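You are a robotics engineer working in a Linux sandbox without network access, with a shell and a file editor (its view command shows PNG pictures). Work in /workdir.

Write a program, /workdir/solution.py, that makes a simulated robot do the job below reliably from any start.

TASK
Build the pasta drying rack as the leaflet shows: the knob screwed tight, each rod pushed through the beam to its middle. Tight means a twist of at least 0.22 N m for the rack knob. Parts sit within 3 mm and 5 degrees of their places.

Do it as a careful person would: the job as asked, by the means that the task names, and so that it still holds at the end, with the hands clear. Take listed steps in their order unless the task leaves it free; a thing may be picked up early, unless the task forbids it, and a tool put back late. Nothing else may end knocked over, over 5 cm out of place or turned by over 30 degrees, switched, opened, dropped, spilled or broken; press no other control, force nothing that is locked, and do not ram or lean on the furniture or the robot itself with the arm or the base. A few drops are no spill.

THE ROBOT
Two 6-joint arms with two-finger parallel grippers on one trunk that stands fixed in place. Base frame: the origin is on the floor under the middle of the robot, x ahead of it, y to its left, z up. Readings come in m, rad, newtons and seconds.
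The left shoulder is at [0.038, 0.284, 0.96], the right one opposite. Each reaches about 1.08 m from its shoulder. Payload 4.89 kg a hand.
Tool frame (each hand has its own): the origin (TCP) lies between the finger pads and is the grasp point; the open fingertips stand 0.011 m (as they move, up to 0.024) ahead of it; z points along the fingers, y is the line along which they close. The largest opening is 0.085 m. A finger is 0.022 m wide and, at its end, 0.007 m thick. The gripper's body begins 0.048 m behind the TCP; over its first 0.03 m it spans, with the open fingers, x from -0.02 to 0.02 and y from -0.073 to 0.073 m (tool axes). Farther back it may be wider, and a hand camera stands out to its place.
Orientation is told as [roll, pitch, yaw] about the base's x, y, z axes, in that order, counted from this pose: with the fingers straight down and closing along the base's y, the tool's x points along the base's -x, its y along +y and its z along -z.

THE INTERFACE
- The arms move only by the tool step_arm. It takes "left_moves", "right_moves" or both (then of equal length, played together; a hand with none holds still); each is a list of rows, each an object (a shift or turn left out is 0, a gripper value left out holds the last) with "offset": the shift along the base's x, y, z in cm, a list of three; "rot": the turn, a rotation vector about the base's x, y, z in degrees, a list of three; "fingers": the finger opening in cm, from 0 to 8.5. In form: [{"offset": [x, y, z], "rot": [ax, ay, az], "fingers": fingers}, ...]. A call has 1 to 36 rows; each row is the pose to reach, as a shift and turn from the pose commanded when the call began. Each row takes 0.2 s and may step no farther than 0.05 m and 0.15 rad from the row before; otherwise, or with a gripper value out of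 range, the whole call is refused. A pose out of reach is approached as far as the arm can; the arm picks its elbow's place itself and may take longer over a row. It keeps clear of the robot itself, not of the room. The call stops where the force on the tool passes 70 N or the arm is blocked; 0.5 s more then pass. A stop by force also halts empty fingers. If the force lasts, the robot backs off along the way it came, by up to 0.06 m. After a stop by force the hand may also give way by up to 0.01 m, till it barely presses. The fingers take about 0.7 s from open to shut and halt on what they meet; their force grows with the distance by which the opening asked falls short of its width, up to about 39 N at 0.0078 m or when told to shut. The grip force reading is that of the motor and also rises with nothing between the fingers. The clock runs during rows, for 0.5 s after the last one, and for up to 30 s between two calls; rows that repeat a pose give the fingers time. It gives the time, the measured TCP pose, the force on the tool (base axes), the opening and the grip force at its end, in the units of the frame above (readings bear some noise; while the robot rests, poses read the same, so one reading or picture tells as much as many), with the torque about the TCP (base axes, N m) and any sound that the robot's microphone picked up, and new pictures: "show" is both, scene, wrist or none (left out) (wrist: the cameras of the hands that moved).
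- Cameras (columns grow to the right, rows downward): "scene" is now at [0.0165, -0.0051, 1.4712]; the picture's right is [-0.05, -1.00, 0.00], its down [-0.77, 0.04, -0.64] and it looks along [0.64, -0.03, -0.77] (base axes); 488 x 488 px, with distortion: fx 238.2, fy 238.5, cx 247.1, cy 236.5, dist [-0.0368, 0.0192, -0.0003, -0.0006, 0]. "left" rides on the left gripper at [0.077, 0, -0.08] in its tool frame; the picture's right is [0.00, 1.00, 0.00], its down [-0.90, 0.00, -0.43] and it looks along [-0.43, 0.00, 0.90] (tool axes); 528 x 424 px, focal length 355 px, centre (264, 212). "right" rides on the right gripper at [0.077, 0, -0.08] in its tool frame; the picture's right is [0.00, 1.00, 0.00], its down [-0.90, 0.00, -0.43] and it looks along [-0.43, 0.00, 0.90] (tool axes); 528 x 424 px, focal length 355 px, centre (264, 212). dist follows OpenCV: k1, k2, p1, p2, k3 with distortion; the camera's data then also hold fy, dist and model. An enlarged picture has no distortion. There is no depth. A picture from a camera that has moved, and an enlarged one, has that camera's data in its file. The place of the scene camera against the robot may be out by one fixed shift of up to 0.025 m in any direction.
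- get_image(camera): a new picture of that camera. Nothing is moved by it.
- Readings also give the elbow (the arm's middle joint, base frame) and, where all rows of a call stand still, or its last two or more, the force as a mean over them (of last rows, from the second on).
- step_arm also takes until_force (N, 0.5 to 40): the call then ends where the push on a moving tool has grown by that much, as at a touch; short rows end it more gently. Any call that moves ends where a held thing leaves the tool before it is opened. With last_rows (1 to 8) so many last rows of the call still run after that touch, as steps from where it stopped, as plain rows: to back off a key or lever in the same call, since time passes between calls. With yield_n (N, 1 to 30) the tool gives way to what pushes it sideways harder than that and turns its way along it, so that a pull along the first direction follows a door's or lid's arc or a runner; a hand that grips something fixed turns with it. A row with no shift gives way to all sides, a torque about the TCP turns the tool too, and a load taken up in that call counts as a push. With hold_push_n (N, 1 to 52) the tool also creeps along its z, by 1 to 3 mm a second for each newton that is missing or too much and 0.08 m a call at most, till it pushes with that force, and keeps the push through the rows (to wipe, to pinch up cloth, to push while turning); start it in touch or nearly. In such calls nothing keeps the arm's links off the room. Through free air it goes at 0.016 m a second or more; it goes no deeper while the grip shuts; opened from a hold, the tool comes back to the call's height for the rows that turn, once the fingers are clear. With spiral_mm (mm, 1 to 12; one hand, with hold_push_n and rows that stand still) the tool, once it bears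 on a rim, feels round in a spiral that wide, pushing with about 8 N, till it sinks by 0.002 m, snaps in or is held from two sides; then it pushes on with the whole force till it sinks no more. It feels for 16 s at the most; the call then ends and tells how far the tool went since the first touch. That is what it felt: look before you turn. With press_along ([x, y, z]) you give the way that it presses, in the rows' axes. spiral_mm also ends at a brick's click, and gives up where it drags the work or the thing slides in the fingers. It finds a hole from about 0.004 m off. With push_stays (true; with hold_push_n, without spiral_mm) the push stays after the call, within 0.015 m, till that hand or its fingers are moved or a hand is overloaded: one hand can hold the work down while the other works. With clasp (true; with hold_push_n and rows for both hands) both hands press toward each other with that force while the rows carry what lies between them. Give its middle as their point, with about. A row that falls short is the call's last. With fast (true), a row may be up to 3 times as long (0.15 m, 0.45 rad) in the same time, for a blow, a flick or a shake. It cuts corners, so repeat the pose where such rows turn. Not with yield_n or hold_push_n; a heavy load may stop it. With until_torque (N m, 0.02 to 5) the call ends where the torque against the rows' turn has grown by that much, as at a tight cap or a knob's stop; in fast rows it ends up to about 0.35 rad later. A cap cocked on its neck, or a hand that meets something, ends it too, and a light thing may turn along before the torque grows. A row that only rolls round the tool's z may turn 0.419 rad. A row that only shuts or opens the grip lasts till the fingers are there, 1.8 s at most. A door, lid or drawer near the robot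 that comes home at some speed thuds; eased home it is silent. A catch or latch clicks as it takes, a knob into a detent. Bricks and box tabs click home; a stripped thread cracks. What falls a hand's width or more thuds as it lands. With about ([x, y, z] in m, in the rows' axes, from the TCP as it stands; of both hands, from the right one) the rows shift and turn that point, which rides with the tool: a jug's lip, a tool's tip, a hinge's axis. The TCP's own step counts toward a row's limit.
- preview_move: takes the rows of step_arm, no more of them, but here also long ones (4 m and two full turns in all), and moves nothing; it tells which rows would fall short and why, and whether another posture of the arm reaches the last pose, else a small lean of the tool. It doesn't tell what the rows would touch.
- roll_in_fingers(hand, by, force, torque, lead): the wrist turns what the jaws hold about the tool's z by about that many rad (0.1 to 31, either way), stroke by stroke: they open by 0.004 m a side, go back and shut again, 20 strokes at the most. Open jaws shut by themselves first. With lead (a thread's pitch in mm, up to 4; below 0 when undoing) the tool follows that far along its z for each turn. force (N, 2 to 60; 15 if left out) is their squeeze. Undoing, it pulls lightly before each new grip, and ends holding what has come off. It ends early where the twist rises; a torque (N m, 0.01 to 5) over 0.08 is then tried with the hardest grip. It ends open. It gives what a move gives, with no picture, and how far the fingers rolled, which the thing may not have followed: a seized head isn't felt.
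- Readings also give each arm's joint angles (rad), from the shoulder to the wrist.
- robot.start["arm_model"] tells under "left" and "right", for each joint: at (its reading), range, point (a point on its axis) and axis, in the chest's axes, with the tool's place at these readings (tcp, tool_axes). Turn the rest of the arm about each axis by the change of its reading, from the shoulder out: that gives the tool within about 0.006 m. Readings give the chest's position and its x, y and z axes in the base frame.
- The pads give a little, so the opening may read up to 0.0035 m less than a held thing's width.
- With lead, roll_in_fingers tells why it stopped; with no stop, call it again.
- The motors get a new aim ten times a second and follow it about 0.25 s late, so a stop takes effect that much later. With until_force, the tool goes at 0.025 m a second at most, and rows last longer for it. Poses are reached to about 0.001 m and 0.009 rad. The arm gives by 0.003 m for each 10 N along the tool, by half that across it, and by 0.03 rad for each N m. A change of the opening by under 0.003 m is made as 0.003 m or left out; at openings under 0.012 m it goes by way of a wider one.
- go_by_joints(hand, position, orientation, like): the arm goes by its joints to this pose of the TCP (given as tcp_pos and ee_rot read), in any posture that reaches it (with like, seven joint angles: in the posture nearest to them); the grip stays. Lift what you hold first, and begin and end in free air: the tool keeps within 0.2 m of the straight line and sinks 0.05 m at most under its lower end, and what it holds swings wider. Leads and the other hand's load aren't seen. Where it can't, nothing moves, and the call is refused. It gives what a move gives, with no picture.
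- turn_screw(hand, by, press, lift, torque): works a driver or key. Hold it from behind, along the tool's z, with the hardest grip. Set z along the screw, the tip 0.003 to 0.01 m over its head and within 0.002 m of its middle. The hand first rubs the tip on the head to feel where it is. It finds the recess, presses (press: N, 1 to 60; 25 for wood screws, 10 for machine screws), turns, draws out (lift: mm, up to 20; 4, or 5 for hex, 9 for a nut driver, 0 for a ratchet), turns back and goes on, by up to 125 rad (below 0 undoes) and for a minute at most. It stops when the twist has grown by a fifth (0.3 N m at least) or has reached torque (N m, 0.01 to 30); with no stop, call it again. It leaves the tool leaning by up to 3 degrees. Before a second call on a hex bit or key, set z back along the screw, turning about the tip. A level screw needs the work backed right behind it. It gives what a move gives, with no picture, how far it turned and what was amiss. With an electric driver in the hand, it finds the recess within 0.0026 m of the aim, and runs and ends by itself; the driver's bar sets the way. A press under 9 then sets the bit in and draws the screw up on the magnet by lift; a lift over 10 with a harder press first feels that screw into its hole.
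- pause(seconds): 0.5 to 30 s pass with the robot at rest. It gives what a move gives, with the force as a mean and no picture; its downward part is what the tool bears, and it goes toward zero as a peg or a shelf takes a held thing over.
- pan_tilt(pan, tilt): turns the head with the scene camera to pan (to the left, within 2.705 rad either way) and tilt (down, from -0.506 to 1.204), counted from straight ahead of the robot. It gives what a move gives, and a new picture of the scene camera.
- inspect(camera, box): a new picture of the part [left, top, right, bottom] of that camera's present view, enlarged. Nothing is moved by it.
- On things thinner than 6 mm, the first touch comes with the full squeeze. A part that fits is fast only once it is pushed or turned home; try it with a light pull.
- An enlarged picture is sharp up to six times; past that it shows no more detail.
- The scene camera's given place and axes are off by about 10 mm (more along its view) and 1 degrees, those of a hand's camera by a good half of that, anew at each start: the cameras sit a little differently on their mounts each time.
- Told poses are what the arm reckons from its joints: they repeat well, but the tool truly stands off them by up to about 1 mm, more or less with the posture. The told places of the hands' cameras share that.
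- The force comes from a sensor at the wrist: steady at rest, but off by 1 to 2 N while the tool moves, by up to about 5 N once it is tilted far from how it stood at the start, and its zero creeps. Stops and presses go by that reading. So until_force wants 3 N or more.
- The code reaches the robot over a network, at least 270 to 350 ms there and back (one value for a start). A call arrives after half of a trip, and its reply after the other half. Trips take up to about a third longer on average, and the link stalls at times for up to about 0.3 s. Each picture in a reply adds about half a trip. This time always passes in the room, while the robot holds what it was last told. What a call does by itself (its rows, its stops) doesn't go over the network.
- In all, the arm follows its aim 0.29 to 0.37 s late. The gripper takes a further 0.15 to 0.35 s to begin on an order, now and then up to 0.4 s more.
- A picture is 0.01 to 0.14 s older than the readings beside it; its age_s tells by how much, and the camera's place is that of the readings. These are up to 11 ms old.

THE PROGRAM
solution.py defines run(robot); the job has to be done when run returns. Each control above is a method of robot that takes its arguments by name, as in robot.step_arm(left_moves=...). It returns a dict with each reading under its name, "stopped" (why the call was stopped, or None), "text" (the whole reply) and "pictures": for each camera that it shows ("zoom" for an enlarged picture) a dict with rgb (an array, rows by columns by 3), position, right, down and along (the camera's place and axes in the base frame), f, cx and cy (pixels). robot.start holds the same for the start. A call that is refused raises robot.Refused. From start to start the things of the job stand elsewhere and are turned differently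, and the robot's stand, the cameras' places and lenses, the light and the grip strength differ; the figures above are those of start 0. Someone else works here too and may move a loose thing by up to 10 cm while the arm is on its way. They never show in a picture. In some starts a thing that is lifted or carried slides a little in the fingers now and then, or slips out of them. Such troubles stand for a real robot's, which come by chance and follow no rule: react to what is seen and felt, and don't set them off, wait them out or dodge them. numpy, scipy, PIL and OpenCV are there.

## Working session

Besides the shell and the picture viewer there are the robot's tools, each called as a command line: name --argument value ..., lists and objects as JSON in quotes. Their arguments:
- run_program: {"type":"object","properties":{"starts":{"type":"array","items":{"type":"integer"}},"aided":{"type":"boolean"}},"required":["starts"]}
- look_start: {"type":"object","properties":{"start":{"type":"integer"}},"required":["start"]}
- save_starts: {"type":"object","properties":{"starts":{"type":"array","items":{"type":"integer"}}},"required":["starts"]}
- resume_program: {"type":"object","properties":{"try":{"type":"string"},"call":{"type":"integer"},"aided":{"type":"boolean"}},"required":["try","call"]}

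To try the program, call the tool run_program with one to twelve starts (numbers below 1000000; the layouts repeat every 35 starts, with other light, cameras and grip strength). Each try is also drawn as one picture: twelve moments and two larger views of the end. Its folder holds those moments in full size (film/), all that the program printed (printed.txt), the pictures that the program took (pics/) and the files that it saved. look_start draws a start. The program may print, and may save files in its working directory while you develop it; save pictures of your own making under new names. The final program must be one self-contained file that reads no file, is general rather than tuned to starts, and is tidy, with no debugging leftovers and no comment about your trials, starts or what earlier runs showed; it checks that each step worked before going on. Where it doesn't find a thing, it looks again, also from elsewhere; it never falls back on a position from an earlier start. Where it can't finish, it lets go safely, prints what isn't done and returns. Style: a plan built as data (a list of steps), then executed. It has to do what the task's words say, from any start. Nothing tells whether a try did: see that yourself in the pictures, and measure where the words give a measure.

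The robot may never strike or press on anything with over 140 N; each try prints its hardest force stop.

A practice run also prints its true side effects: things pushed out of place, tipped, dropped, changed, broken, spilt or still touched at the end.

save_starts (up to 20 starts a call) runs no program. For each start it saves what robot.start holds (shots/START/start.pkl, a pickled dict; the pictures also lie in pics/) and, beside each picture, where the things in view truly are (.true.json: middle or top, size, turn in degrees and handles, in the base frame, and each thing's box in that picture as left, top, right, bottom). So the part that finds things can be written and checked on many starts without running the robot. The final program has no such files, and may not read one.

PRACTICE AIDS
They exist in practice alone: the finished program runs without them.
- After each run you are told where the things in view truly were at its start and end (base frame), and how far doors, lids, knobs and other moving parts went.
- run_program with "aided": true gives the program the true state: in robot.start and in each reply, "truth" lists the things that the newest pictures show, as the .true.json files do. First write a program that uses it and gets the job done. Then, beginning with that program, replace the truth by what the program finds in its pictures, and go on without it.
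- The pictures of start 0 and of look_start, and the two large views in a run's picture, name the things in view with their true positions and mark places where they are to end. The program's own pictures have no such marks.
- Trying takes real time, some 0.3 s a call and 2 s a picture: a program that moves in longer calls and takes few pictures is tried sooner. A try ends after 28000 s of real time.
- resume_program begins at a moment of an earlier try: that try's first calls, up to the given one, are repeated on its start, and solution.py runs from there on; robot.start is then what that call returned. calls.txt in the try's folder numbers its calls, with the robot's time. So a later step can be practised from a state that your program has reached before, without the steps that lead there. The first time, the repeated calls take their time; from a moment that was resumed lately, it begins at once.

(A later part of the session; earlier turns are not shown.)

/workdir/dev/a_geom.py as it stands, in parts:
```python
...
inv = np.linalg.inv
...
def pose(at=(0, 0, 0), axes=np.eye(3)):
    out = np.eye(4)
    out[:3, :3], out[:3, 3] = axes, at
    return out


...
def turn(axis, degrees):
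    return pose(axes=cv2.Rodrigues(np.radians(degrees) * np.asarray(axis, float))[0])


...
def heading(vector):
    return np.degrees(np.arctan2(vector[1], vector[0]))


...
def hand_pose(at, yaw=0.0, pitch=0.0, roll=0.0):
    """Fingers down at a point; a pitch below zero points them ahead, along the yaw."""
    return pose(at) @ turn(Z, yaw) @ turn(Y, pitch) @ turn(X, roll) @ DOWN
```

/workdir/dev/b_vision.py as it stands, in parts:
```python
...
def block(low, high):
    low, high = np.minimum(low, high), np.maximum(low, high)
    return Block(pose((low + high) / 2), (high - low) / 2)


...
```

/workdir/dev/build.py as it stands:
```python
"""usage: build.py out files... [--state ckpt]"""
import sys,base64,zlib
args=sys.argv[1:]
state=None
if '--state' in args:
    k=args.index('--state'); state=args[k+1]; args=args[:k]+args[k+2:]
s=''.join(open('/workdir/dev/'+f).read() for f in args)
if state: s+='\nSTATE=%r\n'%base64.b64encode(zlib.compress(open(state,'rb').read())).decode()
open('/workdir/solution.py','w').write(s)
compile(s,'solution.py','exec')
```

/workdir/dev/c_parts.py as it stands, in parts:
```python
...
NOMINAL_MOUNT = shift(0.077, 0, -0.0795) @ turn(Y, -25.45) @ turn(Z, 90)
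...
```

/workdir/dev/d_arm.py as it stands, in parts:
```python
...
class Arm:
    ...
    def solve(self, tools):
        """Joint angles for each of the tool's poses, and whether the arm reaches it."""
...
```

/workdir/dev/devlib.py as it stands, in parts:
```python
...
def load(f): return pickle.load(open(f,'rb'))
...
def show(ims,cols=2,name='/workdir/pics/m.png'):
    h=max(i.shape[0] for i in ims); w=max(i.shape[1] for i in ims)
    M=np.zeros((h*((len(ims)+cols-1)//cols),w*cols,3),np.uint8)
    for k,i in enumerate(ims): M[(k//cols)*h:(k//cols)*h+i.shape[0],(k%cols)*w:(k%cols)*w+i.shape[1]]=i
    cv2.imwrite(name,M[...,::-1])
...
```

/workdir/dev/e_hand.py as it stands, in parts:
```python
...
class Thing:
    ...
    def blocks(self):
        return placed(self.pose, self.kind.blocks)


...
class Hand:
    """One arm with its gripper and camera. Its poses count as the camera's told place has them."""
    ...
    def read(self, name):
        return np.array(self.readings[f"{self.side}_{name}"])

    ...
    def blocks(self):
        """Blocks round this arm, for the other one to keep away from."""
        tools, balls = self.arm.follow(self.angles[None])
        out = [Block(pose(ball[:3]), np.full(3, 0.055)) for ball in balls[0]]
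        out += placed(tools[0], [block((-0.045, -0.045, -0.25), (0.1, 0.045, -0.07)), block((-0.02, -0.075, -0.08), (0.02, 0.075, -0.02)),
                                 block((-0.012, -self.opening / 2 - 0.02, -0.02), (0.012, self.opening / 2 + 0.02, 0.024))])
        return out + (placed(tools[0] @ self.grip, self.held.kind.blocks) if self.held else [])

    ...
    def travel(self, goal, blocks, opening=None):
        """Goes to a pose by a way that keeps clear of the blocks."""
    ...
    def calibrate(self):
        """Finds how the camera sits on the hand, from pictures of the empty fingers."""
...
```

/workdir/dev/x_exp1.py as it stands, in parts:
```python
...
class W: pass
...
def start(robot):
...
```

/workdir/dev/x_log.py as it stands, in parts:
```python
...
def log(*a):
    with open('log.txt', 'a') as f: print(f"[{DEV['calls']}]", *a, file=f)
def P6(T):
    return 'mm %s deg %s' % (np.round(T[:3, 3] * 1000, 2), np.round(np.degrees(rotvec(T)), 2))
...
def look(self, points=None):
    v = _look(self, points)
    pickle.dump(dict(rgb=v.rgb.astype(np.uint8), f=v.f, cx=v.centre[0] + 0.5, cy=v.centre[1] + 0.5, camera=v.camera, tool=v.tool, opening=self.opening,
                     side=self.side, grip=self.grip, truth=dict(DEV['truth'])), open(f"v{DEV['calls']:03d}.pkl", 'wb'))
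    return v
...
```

View /workdir/pics/lay.png

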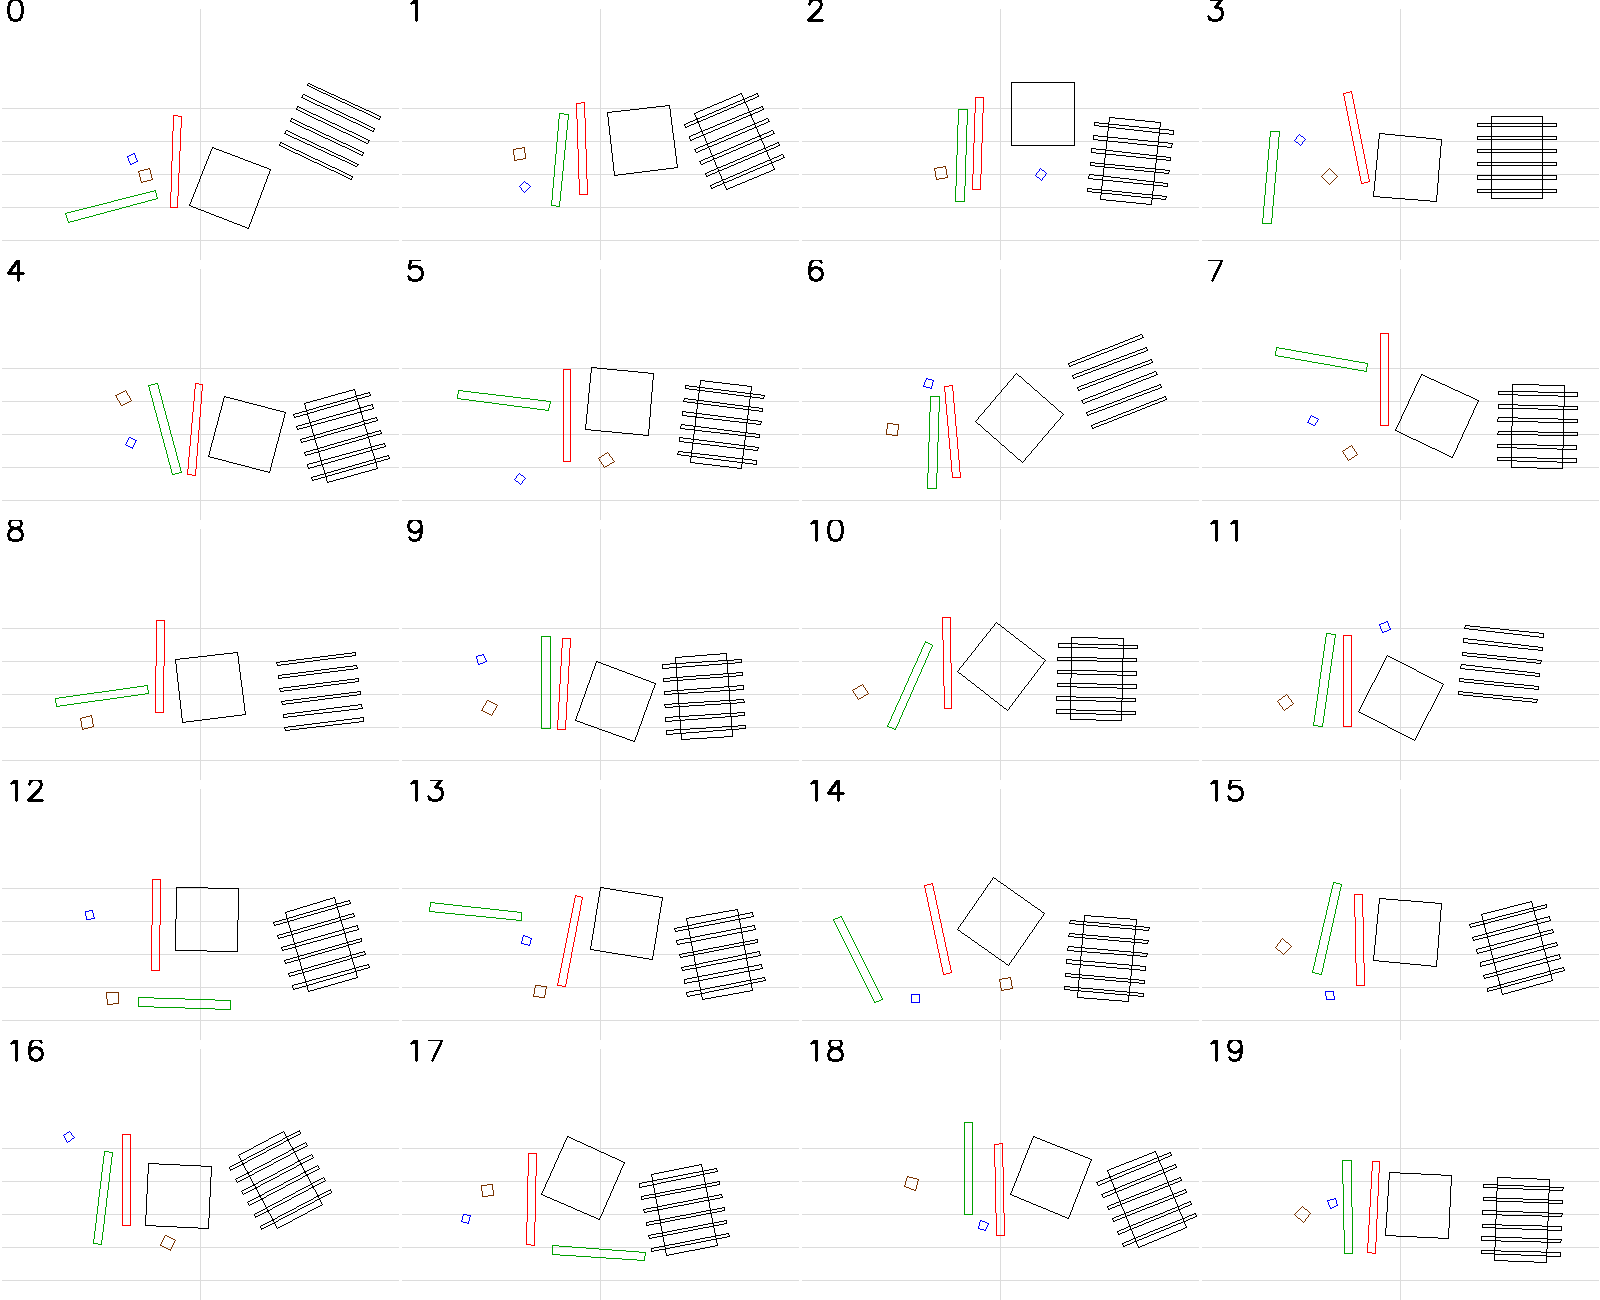

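```bash
cd /workdir/dev; cat > t_reach2.py <<'E'
from devlib import *
exec(open('d_arm.py').read()); exec(open('e_hand.py').read())
d=load('../shots/0/start.pkl')
L=Hand(None,d,'left'); R=Hand(None,d,'right')
print(L.arm.points,L.arm.axes,L.arm.low,L.arm.high,R.arm.low,R.arm.high,sep='\n')
xs=np.arange(0.5,1.25,0.005)
def maxx(h,f):
    ok=h.arm.solve(np.array([f(x) for x in xs]))[1]
    return '%.3f'%xs[ok].max() if ok.any() else ' --- '
ys=(-0.1,-0.05,0,0.05,0.1,0.15,0.2,0.3,0.4)
print('y',ys)
for z in (0.76,1.03,1.06,1.12,1.16,1.2):
  for p in (0,-10,-20,-35):
    print('L z',z,'p',p,*[maxx(L,lambda x:hand_pose((x,y,z),heading((x-0.06,y-0.42)),p)) for y in ys])
for p in (-25,-35,-45):
  for dz in (0,0.11):
    print('R rod p',p,dz,*[maxx(R,lambda x:pose((x,y,0.992+dz))@turn(Z,heading((x-0.06,y+0.42)))@hand_pose((-0.042,0.12,0),0,p)) for y in ys])
for st in range(20):
    d=load(f'../shots/{st}/start.pkl'); print(st,d['chest position'],np.round(d['left_tcp_pos'],2),np.round(d['right_tcp_pos'],2),np.round(d['left_ee_rot'],2),np.round(d['right_ee_rot'],2))
E
python t_reach2.py; grep -n "tip\|pause" ../runs/013_start0/log.txt ../runs/014_start0/log.txt | cut -c1-260 | head -60
```

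```text
[[0.0601 0.42   0.96  ]
 [0.0377 0.2838 0.96  ]
 [0.1021 0.406  1.3827]
 [0.4857 0.3429 1.3324]
 [0.4651 0.2176 1.3324]
 [0.5638 0.2013 1.2324]]
[[ 0.      0.     -1.    ]
 [ 0.1623  0.9867  0.    ]
 [ 0.1623  0.9867  0.    ]
 [-0.1623 -0.9867  0.    ]
 [ 0.9867 -0.1623  0.0001]
 [ 0.      0.0008  1.    ]]
[-2.8871 -1.5781  0.3    -1.0719  0.4    -2.9743]
[2.8871 1.8748 2.7823 4.6848 2.7416 2.9743]
[-2.8871 -1.5781  0.3    -1.0719  0.4    -2.9743]
[2.8871 1.8748 2.7823 4.6848 2.7416 2.9743]
y (-0.1, -0.05, 0, 0.05, 0.1, 0.15, 0.2, 0.3, 0.4)
L z 0.76 p 0 0.810 0.845 0.870 0.895 0.915 0.935 0.945 0.965 0.975
L z 0.76 p -10 0.860 0.890 0.920 0.940 0.960 0.975 0.990 1.010 1.015
L z 0.76 p -20 0.905 0.935 0.960 0.980 1.000 1.015 1.030 1.045 1.050
L z 0.76 p -35 0.955 0.980 1.005 1.025 1.045 1.060 1.070 1.085 1.095
L z 1.03 p 0 0.735 0.775 0.805 0.830 0.850 0.870 0.885 0.905 0.915
L z 1.03 p -10 0.800 0.830 0.860 0.885 0.905 0.920 0.935 0.955 0.960
L z 1.03 p -20 0.855 0.885 0.910 0.935 0.955 0.970 0.985 1.000 1.010
L z 1.03 p -35 0.925 0.955 0.975 1.000 1.015 1.030 1.045 1.060 1.070
L z 1.06 p 0 0.720 0.755 0.790 0.815 0.835 0.855 0.870 0.890 0.900
L z 1.06 p -10 0.785 0.815 0.845 0.870 0.890 0.910 0.920 0.940 0.950
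L z 1.06 p -20 0.840 0.870 0.900 0.920 0.940 0.960 0.970 0.990 0.995
L z 1.06 p -35 0.915 0.945 0.970 0.990 1.010 1.025 1.035 1.055 1.060
L z 1.12 p 0 0.680 0.720 0.750 0.780 0.805 0.825 0.840 0.860 0.870
L z 1.12 p -10 0.745 0.780 0.810 0.840 0.860 0.880 0.895 0.915 0.920
L z 1.12 p -20 0.810 0.840 0.870 0.895 0.915 0.930 0.945 0.965 0.970
L z 1.12 p -35 0.890 0.920 0.945 0.965 0.985 1.000 1.015 1.030 1.040
L z 1.16 p 0 0.650 0.690 0.725 0.755 0.775 0.800 0.815 0.835 0.845
L z 1.16 p -10 0.720 0.755 0.785 0.815 0.835 0.855 0.870 0.890 0.900
L z 1.16 p -20 0.785 0.815 0.845 0.870 0.890 0.910 0.925 0.945 0.950
L z 1.16 p -35 0.870 0.900 0.925 0.950 0.965 0.985 0.995 1.015 1.020
L z 1.2 p 0 0.610 0.655 0.690 0.720 0.745 0.770 0.785 0.810 0.815
L z 1.2 p -10 0.685 0.725 0.755 0.785 0.810 0.825 0.845 0.865 0.875
L z 1.2 p -20 0.755 0.790 0.820 0.845 0.865 0.885 0.900 0.920 0.925
L z 1.2 p -35 0.845 0.875 0.905 0.925 0.945 0.965 0.975 0.995 1.000
R rod p -25 0 1.025 1.005 0.985 0.960 0.930 0.900 0.865 0.775 0.660
R rod p -25 0.11 0.985 0.965 0.940 0.915 0.885 0.855 0.815 0.720 0.595
R rod p -35 0 1.060 1.045 1.025 1.000 0.975 0.945 0.910 0.825 0.720
R rod p -35 0.11 1.030 1.010 0.990 0.965 0.935 0.905 0.870 0.780 0.665
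R rod p -45 0 1.090 1.075 1.055 1.035 1.005 0.980 0.945 0.865 0.765
R rod p -45 0.11 1.065 1.045 1.025 1.005 0.975 0.945 0.915 0.830 0.725
0 [0.0001, 0.0, 0.96] [0.56 0.2  1.09] [ 0.51 -0.35  1.03] [0. 0. 0.] [-0.  0.  0.]
1 [0.0, -0.0001, 0.96] [0.56 0.07 1.02] [ 0.63 -0.48  1.05] [ 0.  0. -0.] [ 0.  0. -0.]
2 [-0.0, -0.0, 0.9601] [0.61 0.16 1.08] [ 0.5  -0.4   1.03] [0. 0. 0.] [0. 0. 0.]
3 [0.0002, 0.0001, 0.9601] [0.54 0.16 1.07] [ 0.62 -0.38  1.04] [0. 0. 0.] [-0. -0. -0.]
4 [-0.0, -0.0, 0.9598] [0.55 0.12 1.07] [ 0.51 -0.36  1.09] [-0.  0.  0.] [-0.  0.  0.]
5 [-0.0001, -0.0002, 0.9599] [0.53 0.17 1.01] [ 0.53 -0.41  1.01] [0. 0. 0.] [ 0.  0. -0.]
6 [0.0001, 0.0001, 0.9599] [0.52 0.2  1.07] [ 0.55 -0.38  1.07] [ 0.  0. -0.] [-0.  0.  0.]
7 [-0.0002, 0.0, 0.9602] [0.6  0.08 1.02] [ 0.62 -0.37  1.  ] [0. 0. 0.] [0. 0. 0.]
8 [0.0001, 0.0001, 0.96] [0.53 0.18 1.03] [ 0.39 -0.65  1.  ] [0. 0. 0.] [-0. -0.  0.]
9 [0.0, -0.0001, 0.9601] [0.62 0.13 0.99] [ 0.55 -0.27  1.03] [0. 0. 0.] [0. 0. 0.]
10 [-0.0, -0.0, 0.9601] [0.57 0.23 0.99] [ 0.62 -0.29  1.05] [ 0. -0.  0.] [ 0.  0. -0.]
11 [-0.0001, 0.0, 0.9598] [0.61 0.28 1.03] [ 0.59 -0.35  1.09] [ 0. -0. -0.] [0. 0. 0.]
12 [-0.0001, 0.0002, 0.9602] [0.58 0.14 1.04] [ 0.61 -0.41  1.06] [-0.  0.  0.] [-0.  0.  0.]
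13 [0.0001, -0.0001, 0.9601] [0.54 0.16 1.01] [ 0.58 -0.28  1.02] [0. 0. 0.] [ 0.  0. -0.]
14 [-0.0, 0.0002, 0.96] [0.54 0.16 1.08] [ 0.58 -0.29  1.06] [-0.  0.  0.] [0. 0. 0.]
15 [-0.0, 0.0001, 0.9599] [0.68 0.21 1.03] [ 0.69 -0.4   1.05] [0. 0. 0.] [-0.  0.  0.]
16 [-0.0001, -0.0001, 0.96] [0.6  0.28 0.99] [ 0.58 -0.33  1.04] [-0.  0.  0.] [0. 0. 0.]
17 [0.0002, 0.0001, 0.96] [0.52 0.2  1.09] [ 0.62 -0.27  1.02] [0. 0. 0.] [ 0.  0. -0.]
18 [0.0, 0.0002, 0.96] [0.56 0.05 1.04] [ 0.57 -0.39  1.09] [ 0.  0. -0.] [-0.  0.  0.]
19 [0.0, -0.0, 0.9601] [0.61 0.17 1.06] [ 0.56 -0.34  1.  ] [0. 0. 0.] [0. 0. 0.]
../runs/013_start0/log.txt:6:[137]     pause {'seconds': 0.5} t 415.9 at [ 0.7392 -0.0194  1.0463] F [-0.5 -0.4  1.4] M [0.06 0.02 0.01] o 0.0336 38.7 
../runs/013_start0/log.txt:9:[139]     pause {'seconds': 0.5} t 418.6 at [ 0.7393 -0.0193  1.0463] F [-0.1 -0.2  0.1] M [-0.08 -0.21 -0.01] o 0.0336 38.7 
../runs/014_start0/log.txt:26:[149] tip mm [-16.    -0.64  -0.09] deg [-0.15  0.13 -0.22]
../runs/014_start0/log.txt:29:[151]     pause {'seconds': 0.5} t 446.6 at [ 0.5646 -0.0779  1.0084] F [-0.5 -1.7  0.3] M [ 0.21 -0.03  0.05] o 0.0101 38.7 
../runs/014_start0/log.txt:30:[151] tip mm [-11.07  -0.21   0.1 ] deg [-0.15  0.13 -0.22] [-0.43 -1.56  0.39]
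../runs/014_start0/log.txt:32:[153]     pause {'seconds': 0.5} t 449.4 at [ 0.568  -0.0762  1.0085] F [-0.5 -1.5  0.1] M [ 0.21 -0.01  0.08] o 0.0101 39.0 
../runs/014_start0/log.txt:33:[153] tip mm [-7.28 -0.49  0.19] deg [-0.15  0.13 -0.22] [-0.55 -1.58  0.06]
../runs/014_start0/log.txt:37:[156]     pause {'seconds': 0.5} t 452.5 at [ 0.5719 -0.074   1.0086] F [-0.5 -1.6  0.3] M [ 0.22 -0.03  0.06] o 0.0101 39.0 
../runs/014_start0/log.txt:38:[156] tip mm [-2.8  -0.73 -0.26] deg [-0.11  0.13 -0.18] [-0.44 -1.68  0.25]
../runs/014_start0/log.txt:40:[158]     pause {'seconds': 0.5} t 455.3 at [ 0.5786 -0.0698  1.0089] F [-0.4 -1.6  0.2] M [ 0.2  -0.01  0.09] o 0.0101 38.9 
../runs/014_start0/log.txt:41:[158] tip mm [ 5.11 -0.56  0.02] deg [-0.11  0.13 -0.18] [-0.47 -1.6   0.21]
../runs/014_start0/log.txt:45:[161]     pause {'seconds': 0.5} t 458.9 at [ 0.5913 -0.0624  1.0086] F [-0.6 -1.5  0.4] M [ 0.18 -0.02  0.07] o 0.0101 38.7 
../runs/014_start0/log.txt:46:[161] tip mm [19.58 -0.52 -0.13] deg [-0.12  0.16 -0.19] [-0.6  -1.49  0.35]
../runs/014_start0/log.txt:48:[163]     pause {'seconds': 0.5} t 462.9 at [ 0.6174 -0.0463  1.0088] F [-0.4 -1.5  0.2] M [ 0.2  -0.03  0.06] o 0.0101 38.8 
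../runs/014_start0/log.txt:49:[163] tip mm [50.24 -0.09 -0.01] deg [-0.12  0.16 -0.19] [-0.47 -1.63  0.22]
../runs/014_start0/log.txt:53:[166]     pause {'seconds': 0.5} t 467.5 at [ 0.6432 -0.031   1.0091] F [-0.4 -1.4  0.5] M [ 0.19 -0.01  0.06] o 0.0101 38.9 
../runs/014_start0/log.txt:54:[166] tip mm [80.31 -0.17  0.24] deg [-0.11  0.13 -0.2 ] [-0.37 -1.5   0.42]
../runs/014_start0/log.txt:56:[168]     pause {'seconds': 0.5} t 470.9 at [ 0.6599 -0.0216  1.0087] F [-0.2 -1.5  0.5] M [0.21 0.04 0.08] o 0.0101 38.7 
../runs/014_start0/log.txt:57:[168] tip mm [99.47 -0.66 -0.21] deg [-0.11  0.13 -0.2 ] [-0.39 -1.36  0.29]
../runs/014_start0/log.txt:59:[170]     pause {'seconds': 0.5} t 473.8 at [ 0.6687 -0.0157  1.009 ] F [-0.3 -1.2  0.4] M [ 0.16 -0.01  0.06] o 0.0101 39.5 
../runs/014_start0/log.txt:60:[170] tip mm [110.05  -0.11   0.06] deg [-0.11  0.13 -0.2 ] [-0.31 -1.4   0.58]
../runs/014_start0/log.txt:62:[172]     pause {'seconds': 0.5} t 476.7 at [ 0.6774 -0.0115  1.0091] F [-0.4 -1.7  0.1] M [ 0.24 -0.02  0.09] o 0.0101 38.3 
../runs/014_start0/log.txt:63:[172] tip mm [119.67  -0.97   0.14] deg [-0.11  0.13 -0.2 ] [-0.43 -1.75  0.11]
```

```bash
cd /workdir/dev; cat > x_survey.py <<'E'
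def run(robot):
    w = W(); w.things = {}
    rd = dict(robot.start)
    w.L, w.R = L, R = Hand(robot, rd, 'left'), Hand(robot, rd, 'right')
    def obs(h):
        o = R if h is L else L
        return [block((0.5, -1, 0.6), (1.4, 1, 0.8)), block((1.13, -1, 0.6), (1.4, 1, 1.3))] + o.blocks()
    for h, sg in ((R, -1), (L, 1)):
        h.travel(hand_pose((0.70, sg * 0.5, 0.9), 0, 20), obs(h))
        s = h.calibrate()
        log('mount', s, P6(inv(NOMINAL_MOUNT) @ h.mount)); print('%.2f' % s, end=' ')
    for h, sg in ((R, -1), (L, 1)):
        for at, yaw in (((0.76, sg * 0.33, 1.14), 0), ((0.72, sg * 0.03, 1.14), 0)):
            h.travel(hand_pose(at, yaw), obs(h)); h.look()
        h.travel(hand_pose((0.5, sg * 0.55, 1.1)), obs(h))
E
python build.py a_geom.py b_vision.py c_parts.py d_arm.py e_hand.py x_log.py x_exp1.py x_survey.py
```

```text
(no output)
```

run_program --starts '[0,1,2,3,4,5,6,7,8,9]' --aided true

```text
start 0: the program ran to its end; ended at 62 s after 28 calls; force stops 0; side effects: none; picture: runs/016_start0/film.png
truly, at the start (base frame, m): pasta rack base middle [0.76, -0.092, 0.758], turned -21.0 degrees; rack post middle [0.839, 0.074, 0.752], turned -92.0 degrees; rack beam middle [0.704, 0.268, 0.755], turned 105.0 degrees; spacer ring middle [0.847, 0.205, 0.744], turned -158.0 degrees; drying rod middle [0.841, -0.351, 0.757], turned -25.0 degrees; drying rod middle [0.878, -0.368, 0.757], turned -25.0 degrees; drying rod middle [0.914, -0.385, 0.757], turned -25.0 degrees; drying rod middle [0.95, -0.402, 0.757], turned -25.0 degrees; drying rod middle [0.986, -0.419, 0.757], turned -25.0 degrees; drying rod middle [1.022, -0.436, 0.757], turned -25.0 degrees; rack knob middle [0.796, 0.165, 0.753], turned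 -165.0 degrees
truly, at the end (base frame, m): pasta rack base middle [0.76, -0.092, 0.758], turned -21.0 degrees; rack post middle [0.839, 0.074, 0.752], turned -92.0 degrees; rack beam middle [0.704, 0.268, 0.755], turned 105.0 degrees; spacer ring middle [0.847, 0.205, 0.744], turned -158.0 degrees; drying rod middle [0.841, -0.351, 0.757], turned -25.0 degrees; drying rod middle [0.878, -0.368, 0.757], turned -25.0 degrees; drying rod middle [0.914, -0.385, 0.757], turned -25.0 degrees; drying rod middle [0.95, -0.402, 0.757], turned -25.0 degrees; drying rod middle [0.986, -0.419, 0.757], turned -25.0 degrees; drying rod middle [1.022, -0.436, 0.757], turned -25.0 degrees; rack knob middle [0.796, 0.165, 0.753], turned -165.0 degrees
1.00 1.00

start 1: the program ran to its end; ended at 63 s after 28 calls; force stops 0; side effects: none; picture: runs/016_start1/film.png
truly, at the start (base frame, m): pasta rack base middle [0.904, -0.128, 0.758], turned 7.0 degrees; rack post middle [0.878, 0.055, 0.752], turned -88.0 degrees; rack beam middle [0.844, 0.122, 0.755], turned -5.0 degrees; spacer ring middle [0.763, 0.228, 0.744], turned -43.0 degrees; drying rod middle [0.808, -0.446, 0.757], turned 23.0 degrees; drying rod middle [0.845, -0.431, 0.757], turned 23.0 degrees; drying rod middle [0.882, -0.415, 0.757], turned 23.0 degrees; drying rod middle [0.919, -0.4, 0.757], turned 23.0 degrees; drying rod middle [0.956, -0.384, 0.757], turned 23.0 degrees; drying rod middle [0.993, -0.368, 0.757], turned 23.0 degrees; rack knob middle [0.862, 0.244, 0.753], turned -83.0 degrees; rod rest middle [0.901, -0.407, 0.748], turned -67.0 degrees
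truly, at the end (base frame, m): pasta rack base middle [0.904, -0.128, 0.758], turned 7.0 degrees; rack post middle [0.878, 0.055, 0.752], turned -88.0 degrees; rack beam middle [0.844, 0.122, 0.755], turned -5.0 degrees; spacer ring middle [0.763, 0.228, 0.744], turned -43.0 degrees; drying rod middle [0.808, -0.446, 0.757], turned 23.0 degrees; drying rod middle [0.845, -0.431, 0.757], turned 23.0 degrees; drying rod middle [0.882, -0.415, 0.757], turned 23.0 degrees; drying rod middle [0.919, -0.4, 0.757], turned 23.0 degrees; drying rod middle [0.956, -0.384, 0.757], turned 23.0 degrees; drying rod middle [0.993, -0.368, 0.757], turned 23.0 degrees; rack knob middle [0.862, 0.244, 0.753], turned -83.0 degrees
1.00 1.00

start 2: the program ran to its end; ended at 64 s after 28 calls; force stops 0; side effects: none; picture: runs/016_start2/film.png
truly, at the start (base frame, m): pasta rack base middle [0.983, -0.13, 0.758], turned -90.0 degrees; rack post middle [0.894, 0.067, 0.752], turned -92.0 degrees; rack beam middle [0.858, 0.117, 0.755], turned -2.0 degrees; spacer ring middle [0.8, -0.125, 0.744], turned 141.0 degrees; drying rod middle [0.741, -0.384, 0.757], turned -6.0 degrees; drying rod middle [0.781, -0.389, 0.757], turned -6.0 degrees; drying rod middle [0.82, -0.393, 0.757], turned -6.0 degrees; drying rod middle [0.86, -0.397, 0.757], turned -6.0 degrees; drying rod middle [0.9, -0.402, 0.757], turned -6.0 degrees; drying rod middle [0.94, -0.406, 0.757], turned -6.0 degrees; rack knob middle [0.805, 0.179, 0.753], turned -167.0 degrees; rod rest middle [0.841, -0.395, 0.748], turned -96.0 degrees
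truly, at the end (base frame, m): pasta rack base middle [0.983, -0.13, 0.758], turned -90.0 degrees; rack post middle [0.894, 0.067, 0.752], turned -92.0 degrees; rack beam middle [0.858, 0.117, 0.755], turned -2.0 degrees; spacer ring middle [0.8, -0.125, 0.744], turned 141.0 degrees; drying rod middle [0.741, -0.384, 0.757], turned -6.0 degrees; drying rod middle [0.781, -0.389, 0.757], turned -6.0 degrees; drying rod middle [0.82, -0.393, 0.757], turned -6.0 degrees; drying rod middle [0.86, -0.397, 0.757], turned -6.0 degrees; drying rod middle [0.9, -0.402, 0.757], turned -6.0 degrees; drying rod middle [0.94, -0.406, 0.757], turned -6.0 degrees; rack knob middle [0.805, 0.179, 0.753], turned -167.0 degrees
0.96 0.99

start 3: the program ran to its end; ended at 61 s after 28 calls; force stops 0; side effects: none; picture: runs/016_start3/film.png
truly, at the start (base frame, m): pasta rack base middle [0.821, -0.024, 0.758], turned 85.0 degrees; rack post middle [0.912, 0.132, 0.752], turned -79.0 degrees; rack beam middle [0.791, 0.391, 0.755], turned -5.0 degrees; spacer ring middle [0.905, 0.303, 0.744], turned -42.0 degrees; drying rod middle [0.751, -0.354, 0.757], turned 0.0 degrees; drying rod middle [0.791, -0.354, 0.757], turned 0.0 degrees; drying rod middle [0.831, -0.355, 0.757], turned 0.0 degrees; drying rod middle [0.871, -0.355, 0.757], turned 0.0 degrees; drying rod middle [0.911, -0.355, 0.757], turned 0.0 degrees; drying rod middle [0.951, -0.355, 0.757], turned 0.0 degrees; rack knob middle [0.794, 0.214, 0.753], turned -133.0 degrees; rod rest middle [0.851, -0.355, 0.748], turned -90.0 degrees
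truly, at the end (base frame, m): pasta rack base middle [0.821, -0.024, 0.758], turned 85.0 degrees; rack post middle [0.912, 0.132, 0.752], turned -79.0 degrees; rack beam middle [0.791, 0.391, 0.755], turned -5.0 degrees; spacer ring middle [0.905, 0.303, 0.744], turned -42.0 degrees; drying rod middle [0.751, -0.354, 0.757], turned 0.0 degrees; drying rod middle [0.791, -0.354, 0.757], turned 0.0 degrees; drying rod middle [0.831, -0.355, 0.757], turned 0.0 degrees; drying rod middle [0.871, -0.355, 0.757], turned 0.0 degrees; drying rod middle [0.911, -0.355, 0.757], turned 0.0 degrees; drying rod middle [0.951, -0.355, 0.757], turned 0.0 degrees; rack knob middle [0.794, 0.214, 0.753], turned -133.0 degrees
0.99 1.00

start 4: the program ran to its end; ended at 65 s after 28 calls; force stops 0; side effects: none; picture: runs/016_start4/film.png
truly, at the start (base frame, m): pasta rack base middle [0.8, -0.142, 0.758], turned -105.0 degrees; rack post middle [0.815, 0.015, 0.752], turned -95.0 degrees; rack beam middle [0.817, 0.106, 0.755], turned -165.0 degrees; spacer ring middle [0.775, 0.209, 0.744], turned 155.0 degrees; drying rod middle [0.698, -0.456, 0.757], turned 16.0 degrees; drying rod middle [0.736, -0.444, 0.757], turned 16.0 degrees; drying rod middle [0.775, -0.433, 0.757], turned 16.0 degrees; drying rod middle [0.813, -0.422, 0.757], turned 16.0 degrees; drying rod middle [0.852, -0.41, 0.757], turned 16.0 degrees; drying rod middle [0.89, -0.399, 0.757], turned 16.0 degrees; rack knob middle [0.911, 0.232, 0.753], turned 29.0 degrees; rod rest middle [0.795, -0.427, 0.748], turned -74.0 degrees
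truly, at the end (base frame, m): pasta rack base middle [0.8, -0.142, 0.758], turned -105.0 degrees; rack post middle [0.815, 0.015, 0.752], turned -95.0 degrees; rack beam middle [0.817, 0.106, 0.755], turned -165.0 degrees; spacer ring middle [0.775, 0.209, 0.744], turned 155.0 degrees; drying rod middle [0.698, -0.456, 0.757], turned 16.0 degrees; drying rod middle [0.736, -0.444, 0.757], turned 16.0 degrees; drying rod middle [0.775, -0.433, 0.757], turned 16.0 degrees; drying rod middle [0.813, -0.422, 0.757], turned 16.0 degrees; drying rod middle [0.852, -0.41, 0.757], turned 16.0 degrees; drying rod middle [0.89, -0.399, 0.757], turned 16.0 degrees; rack knob middle [0.911, 0.232, 0.753], turned 29.0 degrees
1.00 1.00

start 5: the program ran to its end; ended at 60 s after 28 calls; force stops 0; side effects: none; picture: runs/016_start5/film.png
truly, at the start (base frame, m): pasta rack base middle [0.9, -0.06, 0.758], turned -95.0 degrees; rack post middle [0.858, 0.1, 0.752], turned -90.0 degrees; rack beam middle [0.904, 0.292, 0.755], turned -97.0 degrees; spacer ring middle [0.666, 0.243, 0.744], turned 52.0 degrees; drying rod middle [0.73, -0.355, 0.757], turned -7.0 degrees; drying rod middle [0.77, -0.36, 0.757], turned -7.0 degrees; drying rod middle [0.81, -0.364, 0.757], turned -7.0 degrees; drying rod middle [0.849, -0.369, 0.757], turned -7.0 degrees; drying rod middle [0.889, -0.374, 0.757], turned -7.0 degrees; drying rod middle [0.929, -0.378, 0.757], turned -7.0 degrees; rack knob middle [0.723, -0.019, 0.753], turned 35.0 degrees; rod rest middle [0.83, -0.367, 0.748], turned -97.0 degrees
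truly, at the end (base frame, m): pasta rack base middle [0.9, -0.06, 0.758], turned -95.0 degrees; rack post middle [0.858, 0.1, 0.752], turned -90.0 degrees; rack beam middle [0.904, 0.292, 0.755], turned -97.0 degrees; spacer ring middle [0.666, 0.243, 0.744], turned 52.0 degrees; drying rod middle [0.73, -0.355, 0.757], turned -7.0 degrees; drying rod middle [0.77, -0.36, 0.757], turned -7.0 degrees; drying rod middle [0.81, -0.364, 0.757], turned -7.0 degrees; drying rod middle [0.849, -0.369, 0.757], turned -7.0 degrees; drying rod middle [0.889, -0.374, 0.757], turned -7.0 degrees; drying rod middle [0.929, -0.378, 0.757], turned -7.0 degrees; rack knob middle [0.723, -0.019, 0.753], turned 35.0 degrees
0.99 0.99

start 6: the program ran to its end; ended at 63 s after 28 calls; force stops 0; side effects: none; picture: runs/016_start6/film.png
truly, at the start (base frame, m): pasta rack base middle [0.85, -0.059, 0.758], turned 139.0 degrees; rack post middle [0.808, 0.145, 0.752], turned -85.0 degrees; rack beam middle [0.776, 0.201, 0.755], turned -2.0 degrees; spacer ring middle [0.955, 0.216, 0.744], turned -16.0 degrees; drying rod middle [0.867, -0.39, 0.757], turned 21.0 degrees; drying rod middle [0.905, -0.376, 0.757], turned 21.0 degrees; drying rod middle [0.942, -0.362, 0.757], turned 21.0 degrees; drying rod middle [0.98, -0.348, 0.757], turned 21.0 degrees; drying rod middle [1.017, -0.334, 0.757], turned 21.0 degrees; drying rod middle [1.055, -0.32, 0.757], turned 21.0 degrees; rack knob middle [0.815, 0.325, 0.753], turned 175.0 degrees
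truly, at the end (base frame, m): pasta rack base middle [0.85, -0.059, 0.758], turned 139.0 degrees; rack post middle [0.808, 0.145, 0.752], turned -85.0 degrees; rack beam middle [0.776, 0.201, 0.755], turned -2.0 degrees; spacer ring middle [0.955, 0.216, 0.744], turned -16.0 degrees; drying rod middle [0.867, -0.39, 0.757], turned 21.0 degrees; drying rod middle [0.905, -0.376, 0.757], turned 21.0 degrees; drying rod middle [0.942, -0.362, 0.757], turned 21.0 degrees; drying rod middle [0.98, -0.348, 0.757], turned 21.0 degrees; drying rod middle [1.017, -0.334, 0.757], turned 21.0 degrees; drying rod middle [1.055, -0.32, 0.757], turned 21.0 degrees; rack knob middle [0.815, 0.325, 0.753], turned 175.0 degrees
0.99 1.00

start 7: the program ran to its end; ended at 62 s after 28 calls; force stops 0; side effects: none; picture: runs/016_start7/film.png
truly, at the start (base frame, m): pasta rack base middle [0.857, -0.112, 0.758], turned 65.0 degrees; rack post middle [0.967, 0.046, 0.752], turned -90.0 degrees; rack beam middle [1.027, 0.238, 0.755], turned 80.0 degrees; spacer ring middle [0.842, 0.264, 0.744], turned -118.0 degrees; drying rod middle [0.723, -0.416, 0.757], turned -1.0 degrees; drying rod middle [0.763, -0.416, 0.757], turned -1.0 degrees; drying rod middle [0.803, -0.417, 0.757], turned -1.0 degrees; drying rod middle [0.843, -0.417, 0.757], turned -1.0 degrees; drying rod middle [0.883, -0.418, 0.757], turned -1.0 degrees; drying rod middle [0.923, -0.418, 0.757], turned -1.0 degrees; rack knob middle [0.744, 0.151, 0.753], turned -148.0 degrees; rod rest middle [0.824, -0.417, 0.748], turned -91.0 degrees
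truly, at the end (base frame, m): pasta rack base middle [0.857, -0.112, 0.758], turned 65.0 degrees; rack post middle [0.967, 0.046, 0.752], turned -90.0 degrees; rack beam middle [1.027, 0.238, 0.755], turned 80.0 degrees; spacer ring middle [0.842, 0.264, 0.744], turned -118.0 degrees; drying rod middle [0.723, -0.416, 0.757], turned -1.0 degrees; drying rod middle [0.763, -0.416, 0.757], turned -1.0 degrees; drying rod middle [0.803, -0.417, 0.757], turned -1.0 degrees; drying rod middle [0.843, -0.417, 0.757], turned -1.0 degrees; drying rod middle [0.883, -0.418, 0.757], turned -1.0 degrees; drying rod middle [0.923, -0.418, 0.757], turned -1.0 degrees; rack knob middle [0.744, 0.151, 0.753], turned -148.0 degrees
0.99 0.90

start 8: the program ran to its end; ended at 63 s after 28 calls; force stops 0; side effects: none; picture: runs/016_start8/film.png
truly, at the start (base frame, m): pasta rack base middle [0.822, -0.031, 0.758], turned -83.0 degrees; rack post middle [0.885, 0.121, 0.752], turned -91.0 degrees; rack beam middle [0.795, 0.297, 0.755], turned 98.0 degrees; drying rod middle [0.71, -0.377, 0.757], turned 7.0 degrees; drying rod middle [0.749, -0.372, 0.757], turned 7.0 degrees; drying rod middle [0.789, -0.367, 0.757], turned 7.0 degrees; drying rod middle [0.829, -0.362, 0.757], turned 7.0 degrees; drying rod middle [0.868, -0.357, 0.757], turned 7.0 degrees; drying rod middle [0.908, -0.352, 0.757], turned 7.0 degrees; rack knob middle [0.715, 0.343, 0.753], turned 103.0 degrees
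truly, at the end (base frame, m): pasta rack base middle [0.822, -0.031, 0.758], turned -83.0 degrees; rack post middle [0.885, 0.121, 0.752], turned -91.0 degrees; rack beam middle [0.795, 0.297, 0.755], turned 98.0 degrees; spacer ring middle [1.048, 0.204, 0.744], turned -45.0 degrees; drying rod middle [0.71, -0.377, 0.757], turned 7.0 degrees; drying rod middle [0.749, -0.372, 0.757], turned 7.0 degrees; drying rod middle [0.789, -0.367, 0.757], turned 7.0 degrees; drying rod middle [0.829, -0.362, 0.757], turned 7.0 degrees; drying rod middle [0.868, -0.357, 0.757], turned 7.0 degrees; drying rod middle [0.908, -0.352, 0.757], turned 7.0 degrees; rack knob middle [0.715, 0.343, 0.753], turned 103.0 degrees
0.97 1.00

start 9: the program ran to its end; ended at 63 s after 28 calls; force stops 0; side effects: none; picture: runs/016_start9/film.png
truly, at the start (base frame, m): pasta rack base middle [0.778, -0.047, 0.758], turned 70.0 degrees; rack post middle [0.832, 0.109, 0.752], turned -93.0 degrees; rack beam middle [0.837, 0.164, 0.755], turned 0.0 degrees; spacer ring middle [0.907, 0.36, 0.744], turned 21.0 degrees; drying rod middle [0.693, -0.322, 0.757], turned 4.0 degrees; drying rod middle [0.733, -0.319, 0.757], turned 4.0 degrees; drying rod middle [0.773, -0.317, 0.757], turned 4.0 degrees; drying rod middle [0.813, -0.314, 0.757], turned 4.0 degrees; drying rod middle [0.853, -0.312, 0.757], turned 4.0 degrees; drying rod middle [0.893, -0.309, 0.757], turned 4.0 degrees; rack knob middle [0.76, 0.335, 0.753], turned -28.0 degrees; rod rest middle [0.793, -0.315, 0.748], turned -86.0 degrees
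truly, at the end (base frame, m): pasta rack base middle [0.778, -0.047, 0.758], turned 70.0 degrees; rack post middle [0.832, 0.109, 0.752], turned -93.0 degrees; rack beam middle [0.837, 0.164, 0.755], turned 0.0 degrees; spacer ring middle [0.907, 0.36, 0.744], turned 21.0 degrees; drying rod middle [0.693, -0.322, 0.757], turned 4.0 degrees; drying rod middle [0.733, -0.319, 0.757], turned 4.0 degrees; drying rod middle [0.773, -0.317, 0.757], turned 4.0 degrees; drying rod middle [0.813, -0.314, 0.757], turned 4.0 degrees; drying rod middle [0.853, -0.312, 0.757], turned 4.0 degrees; drying rod middle [0.893, -0.309, 0.757], turned 4.0 degrees; rack knob middle [0.76, 0.335, 0.753], turned -28.0 degrees
0.99 1.00
```

```bash
cd /workdir/dev; cat > t_v.py <<'E'
import sys
from devlib import *
ims=[]
for st in sys.argv[1:]:
    for f in sorted(glob.glob(f'../runs/01[67]_start{st}/v*.pkl')): ims.append(cv2.resize(load(f)['rgb'],None,fx=0.75,fy=0.75,interpolation=cv2.INTER_AREA))
show(ims,4)
E
python t_v.py 0 2 7 8
```

```text
(no output)
```

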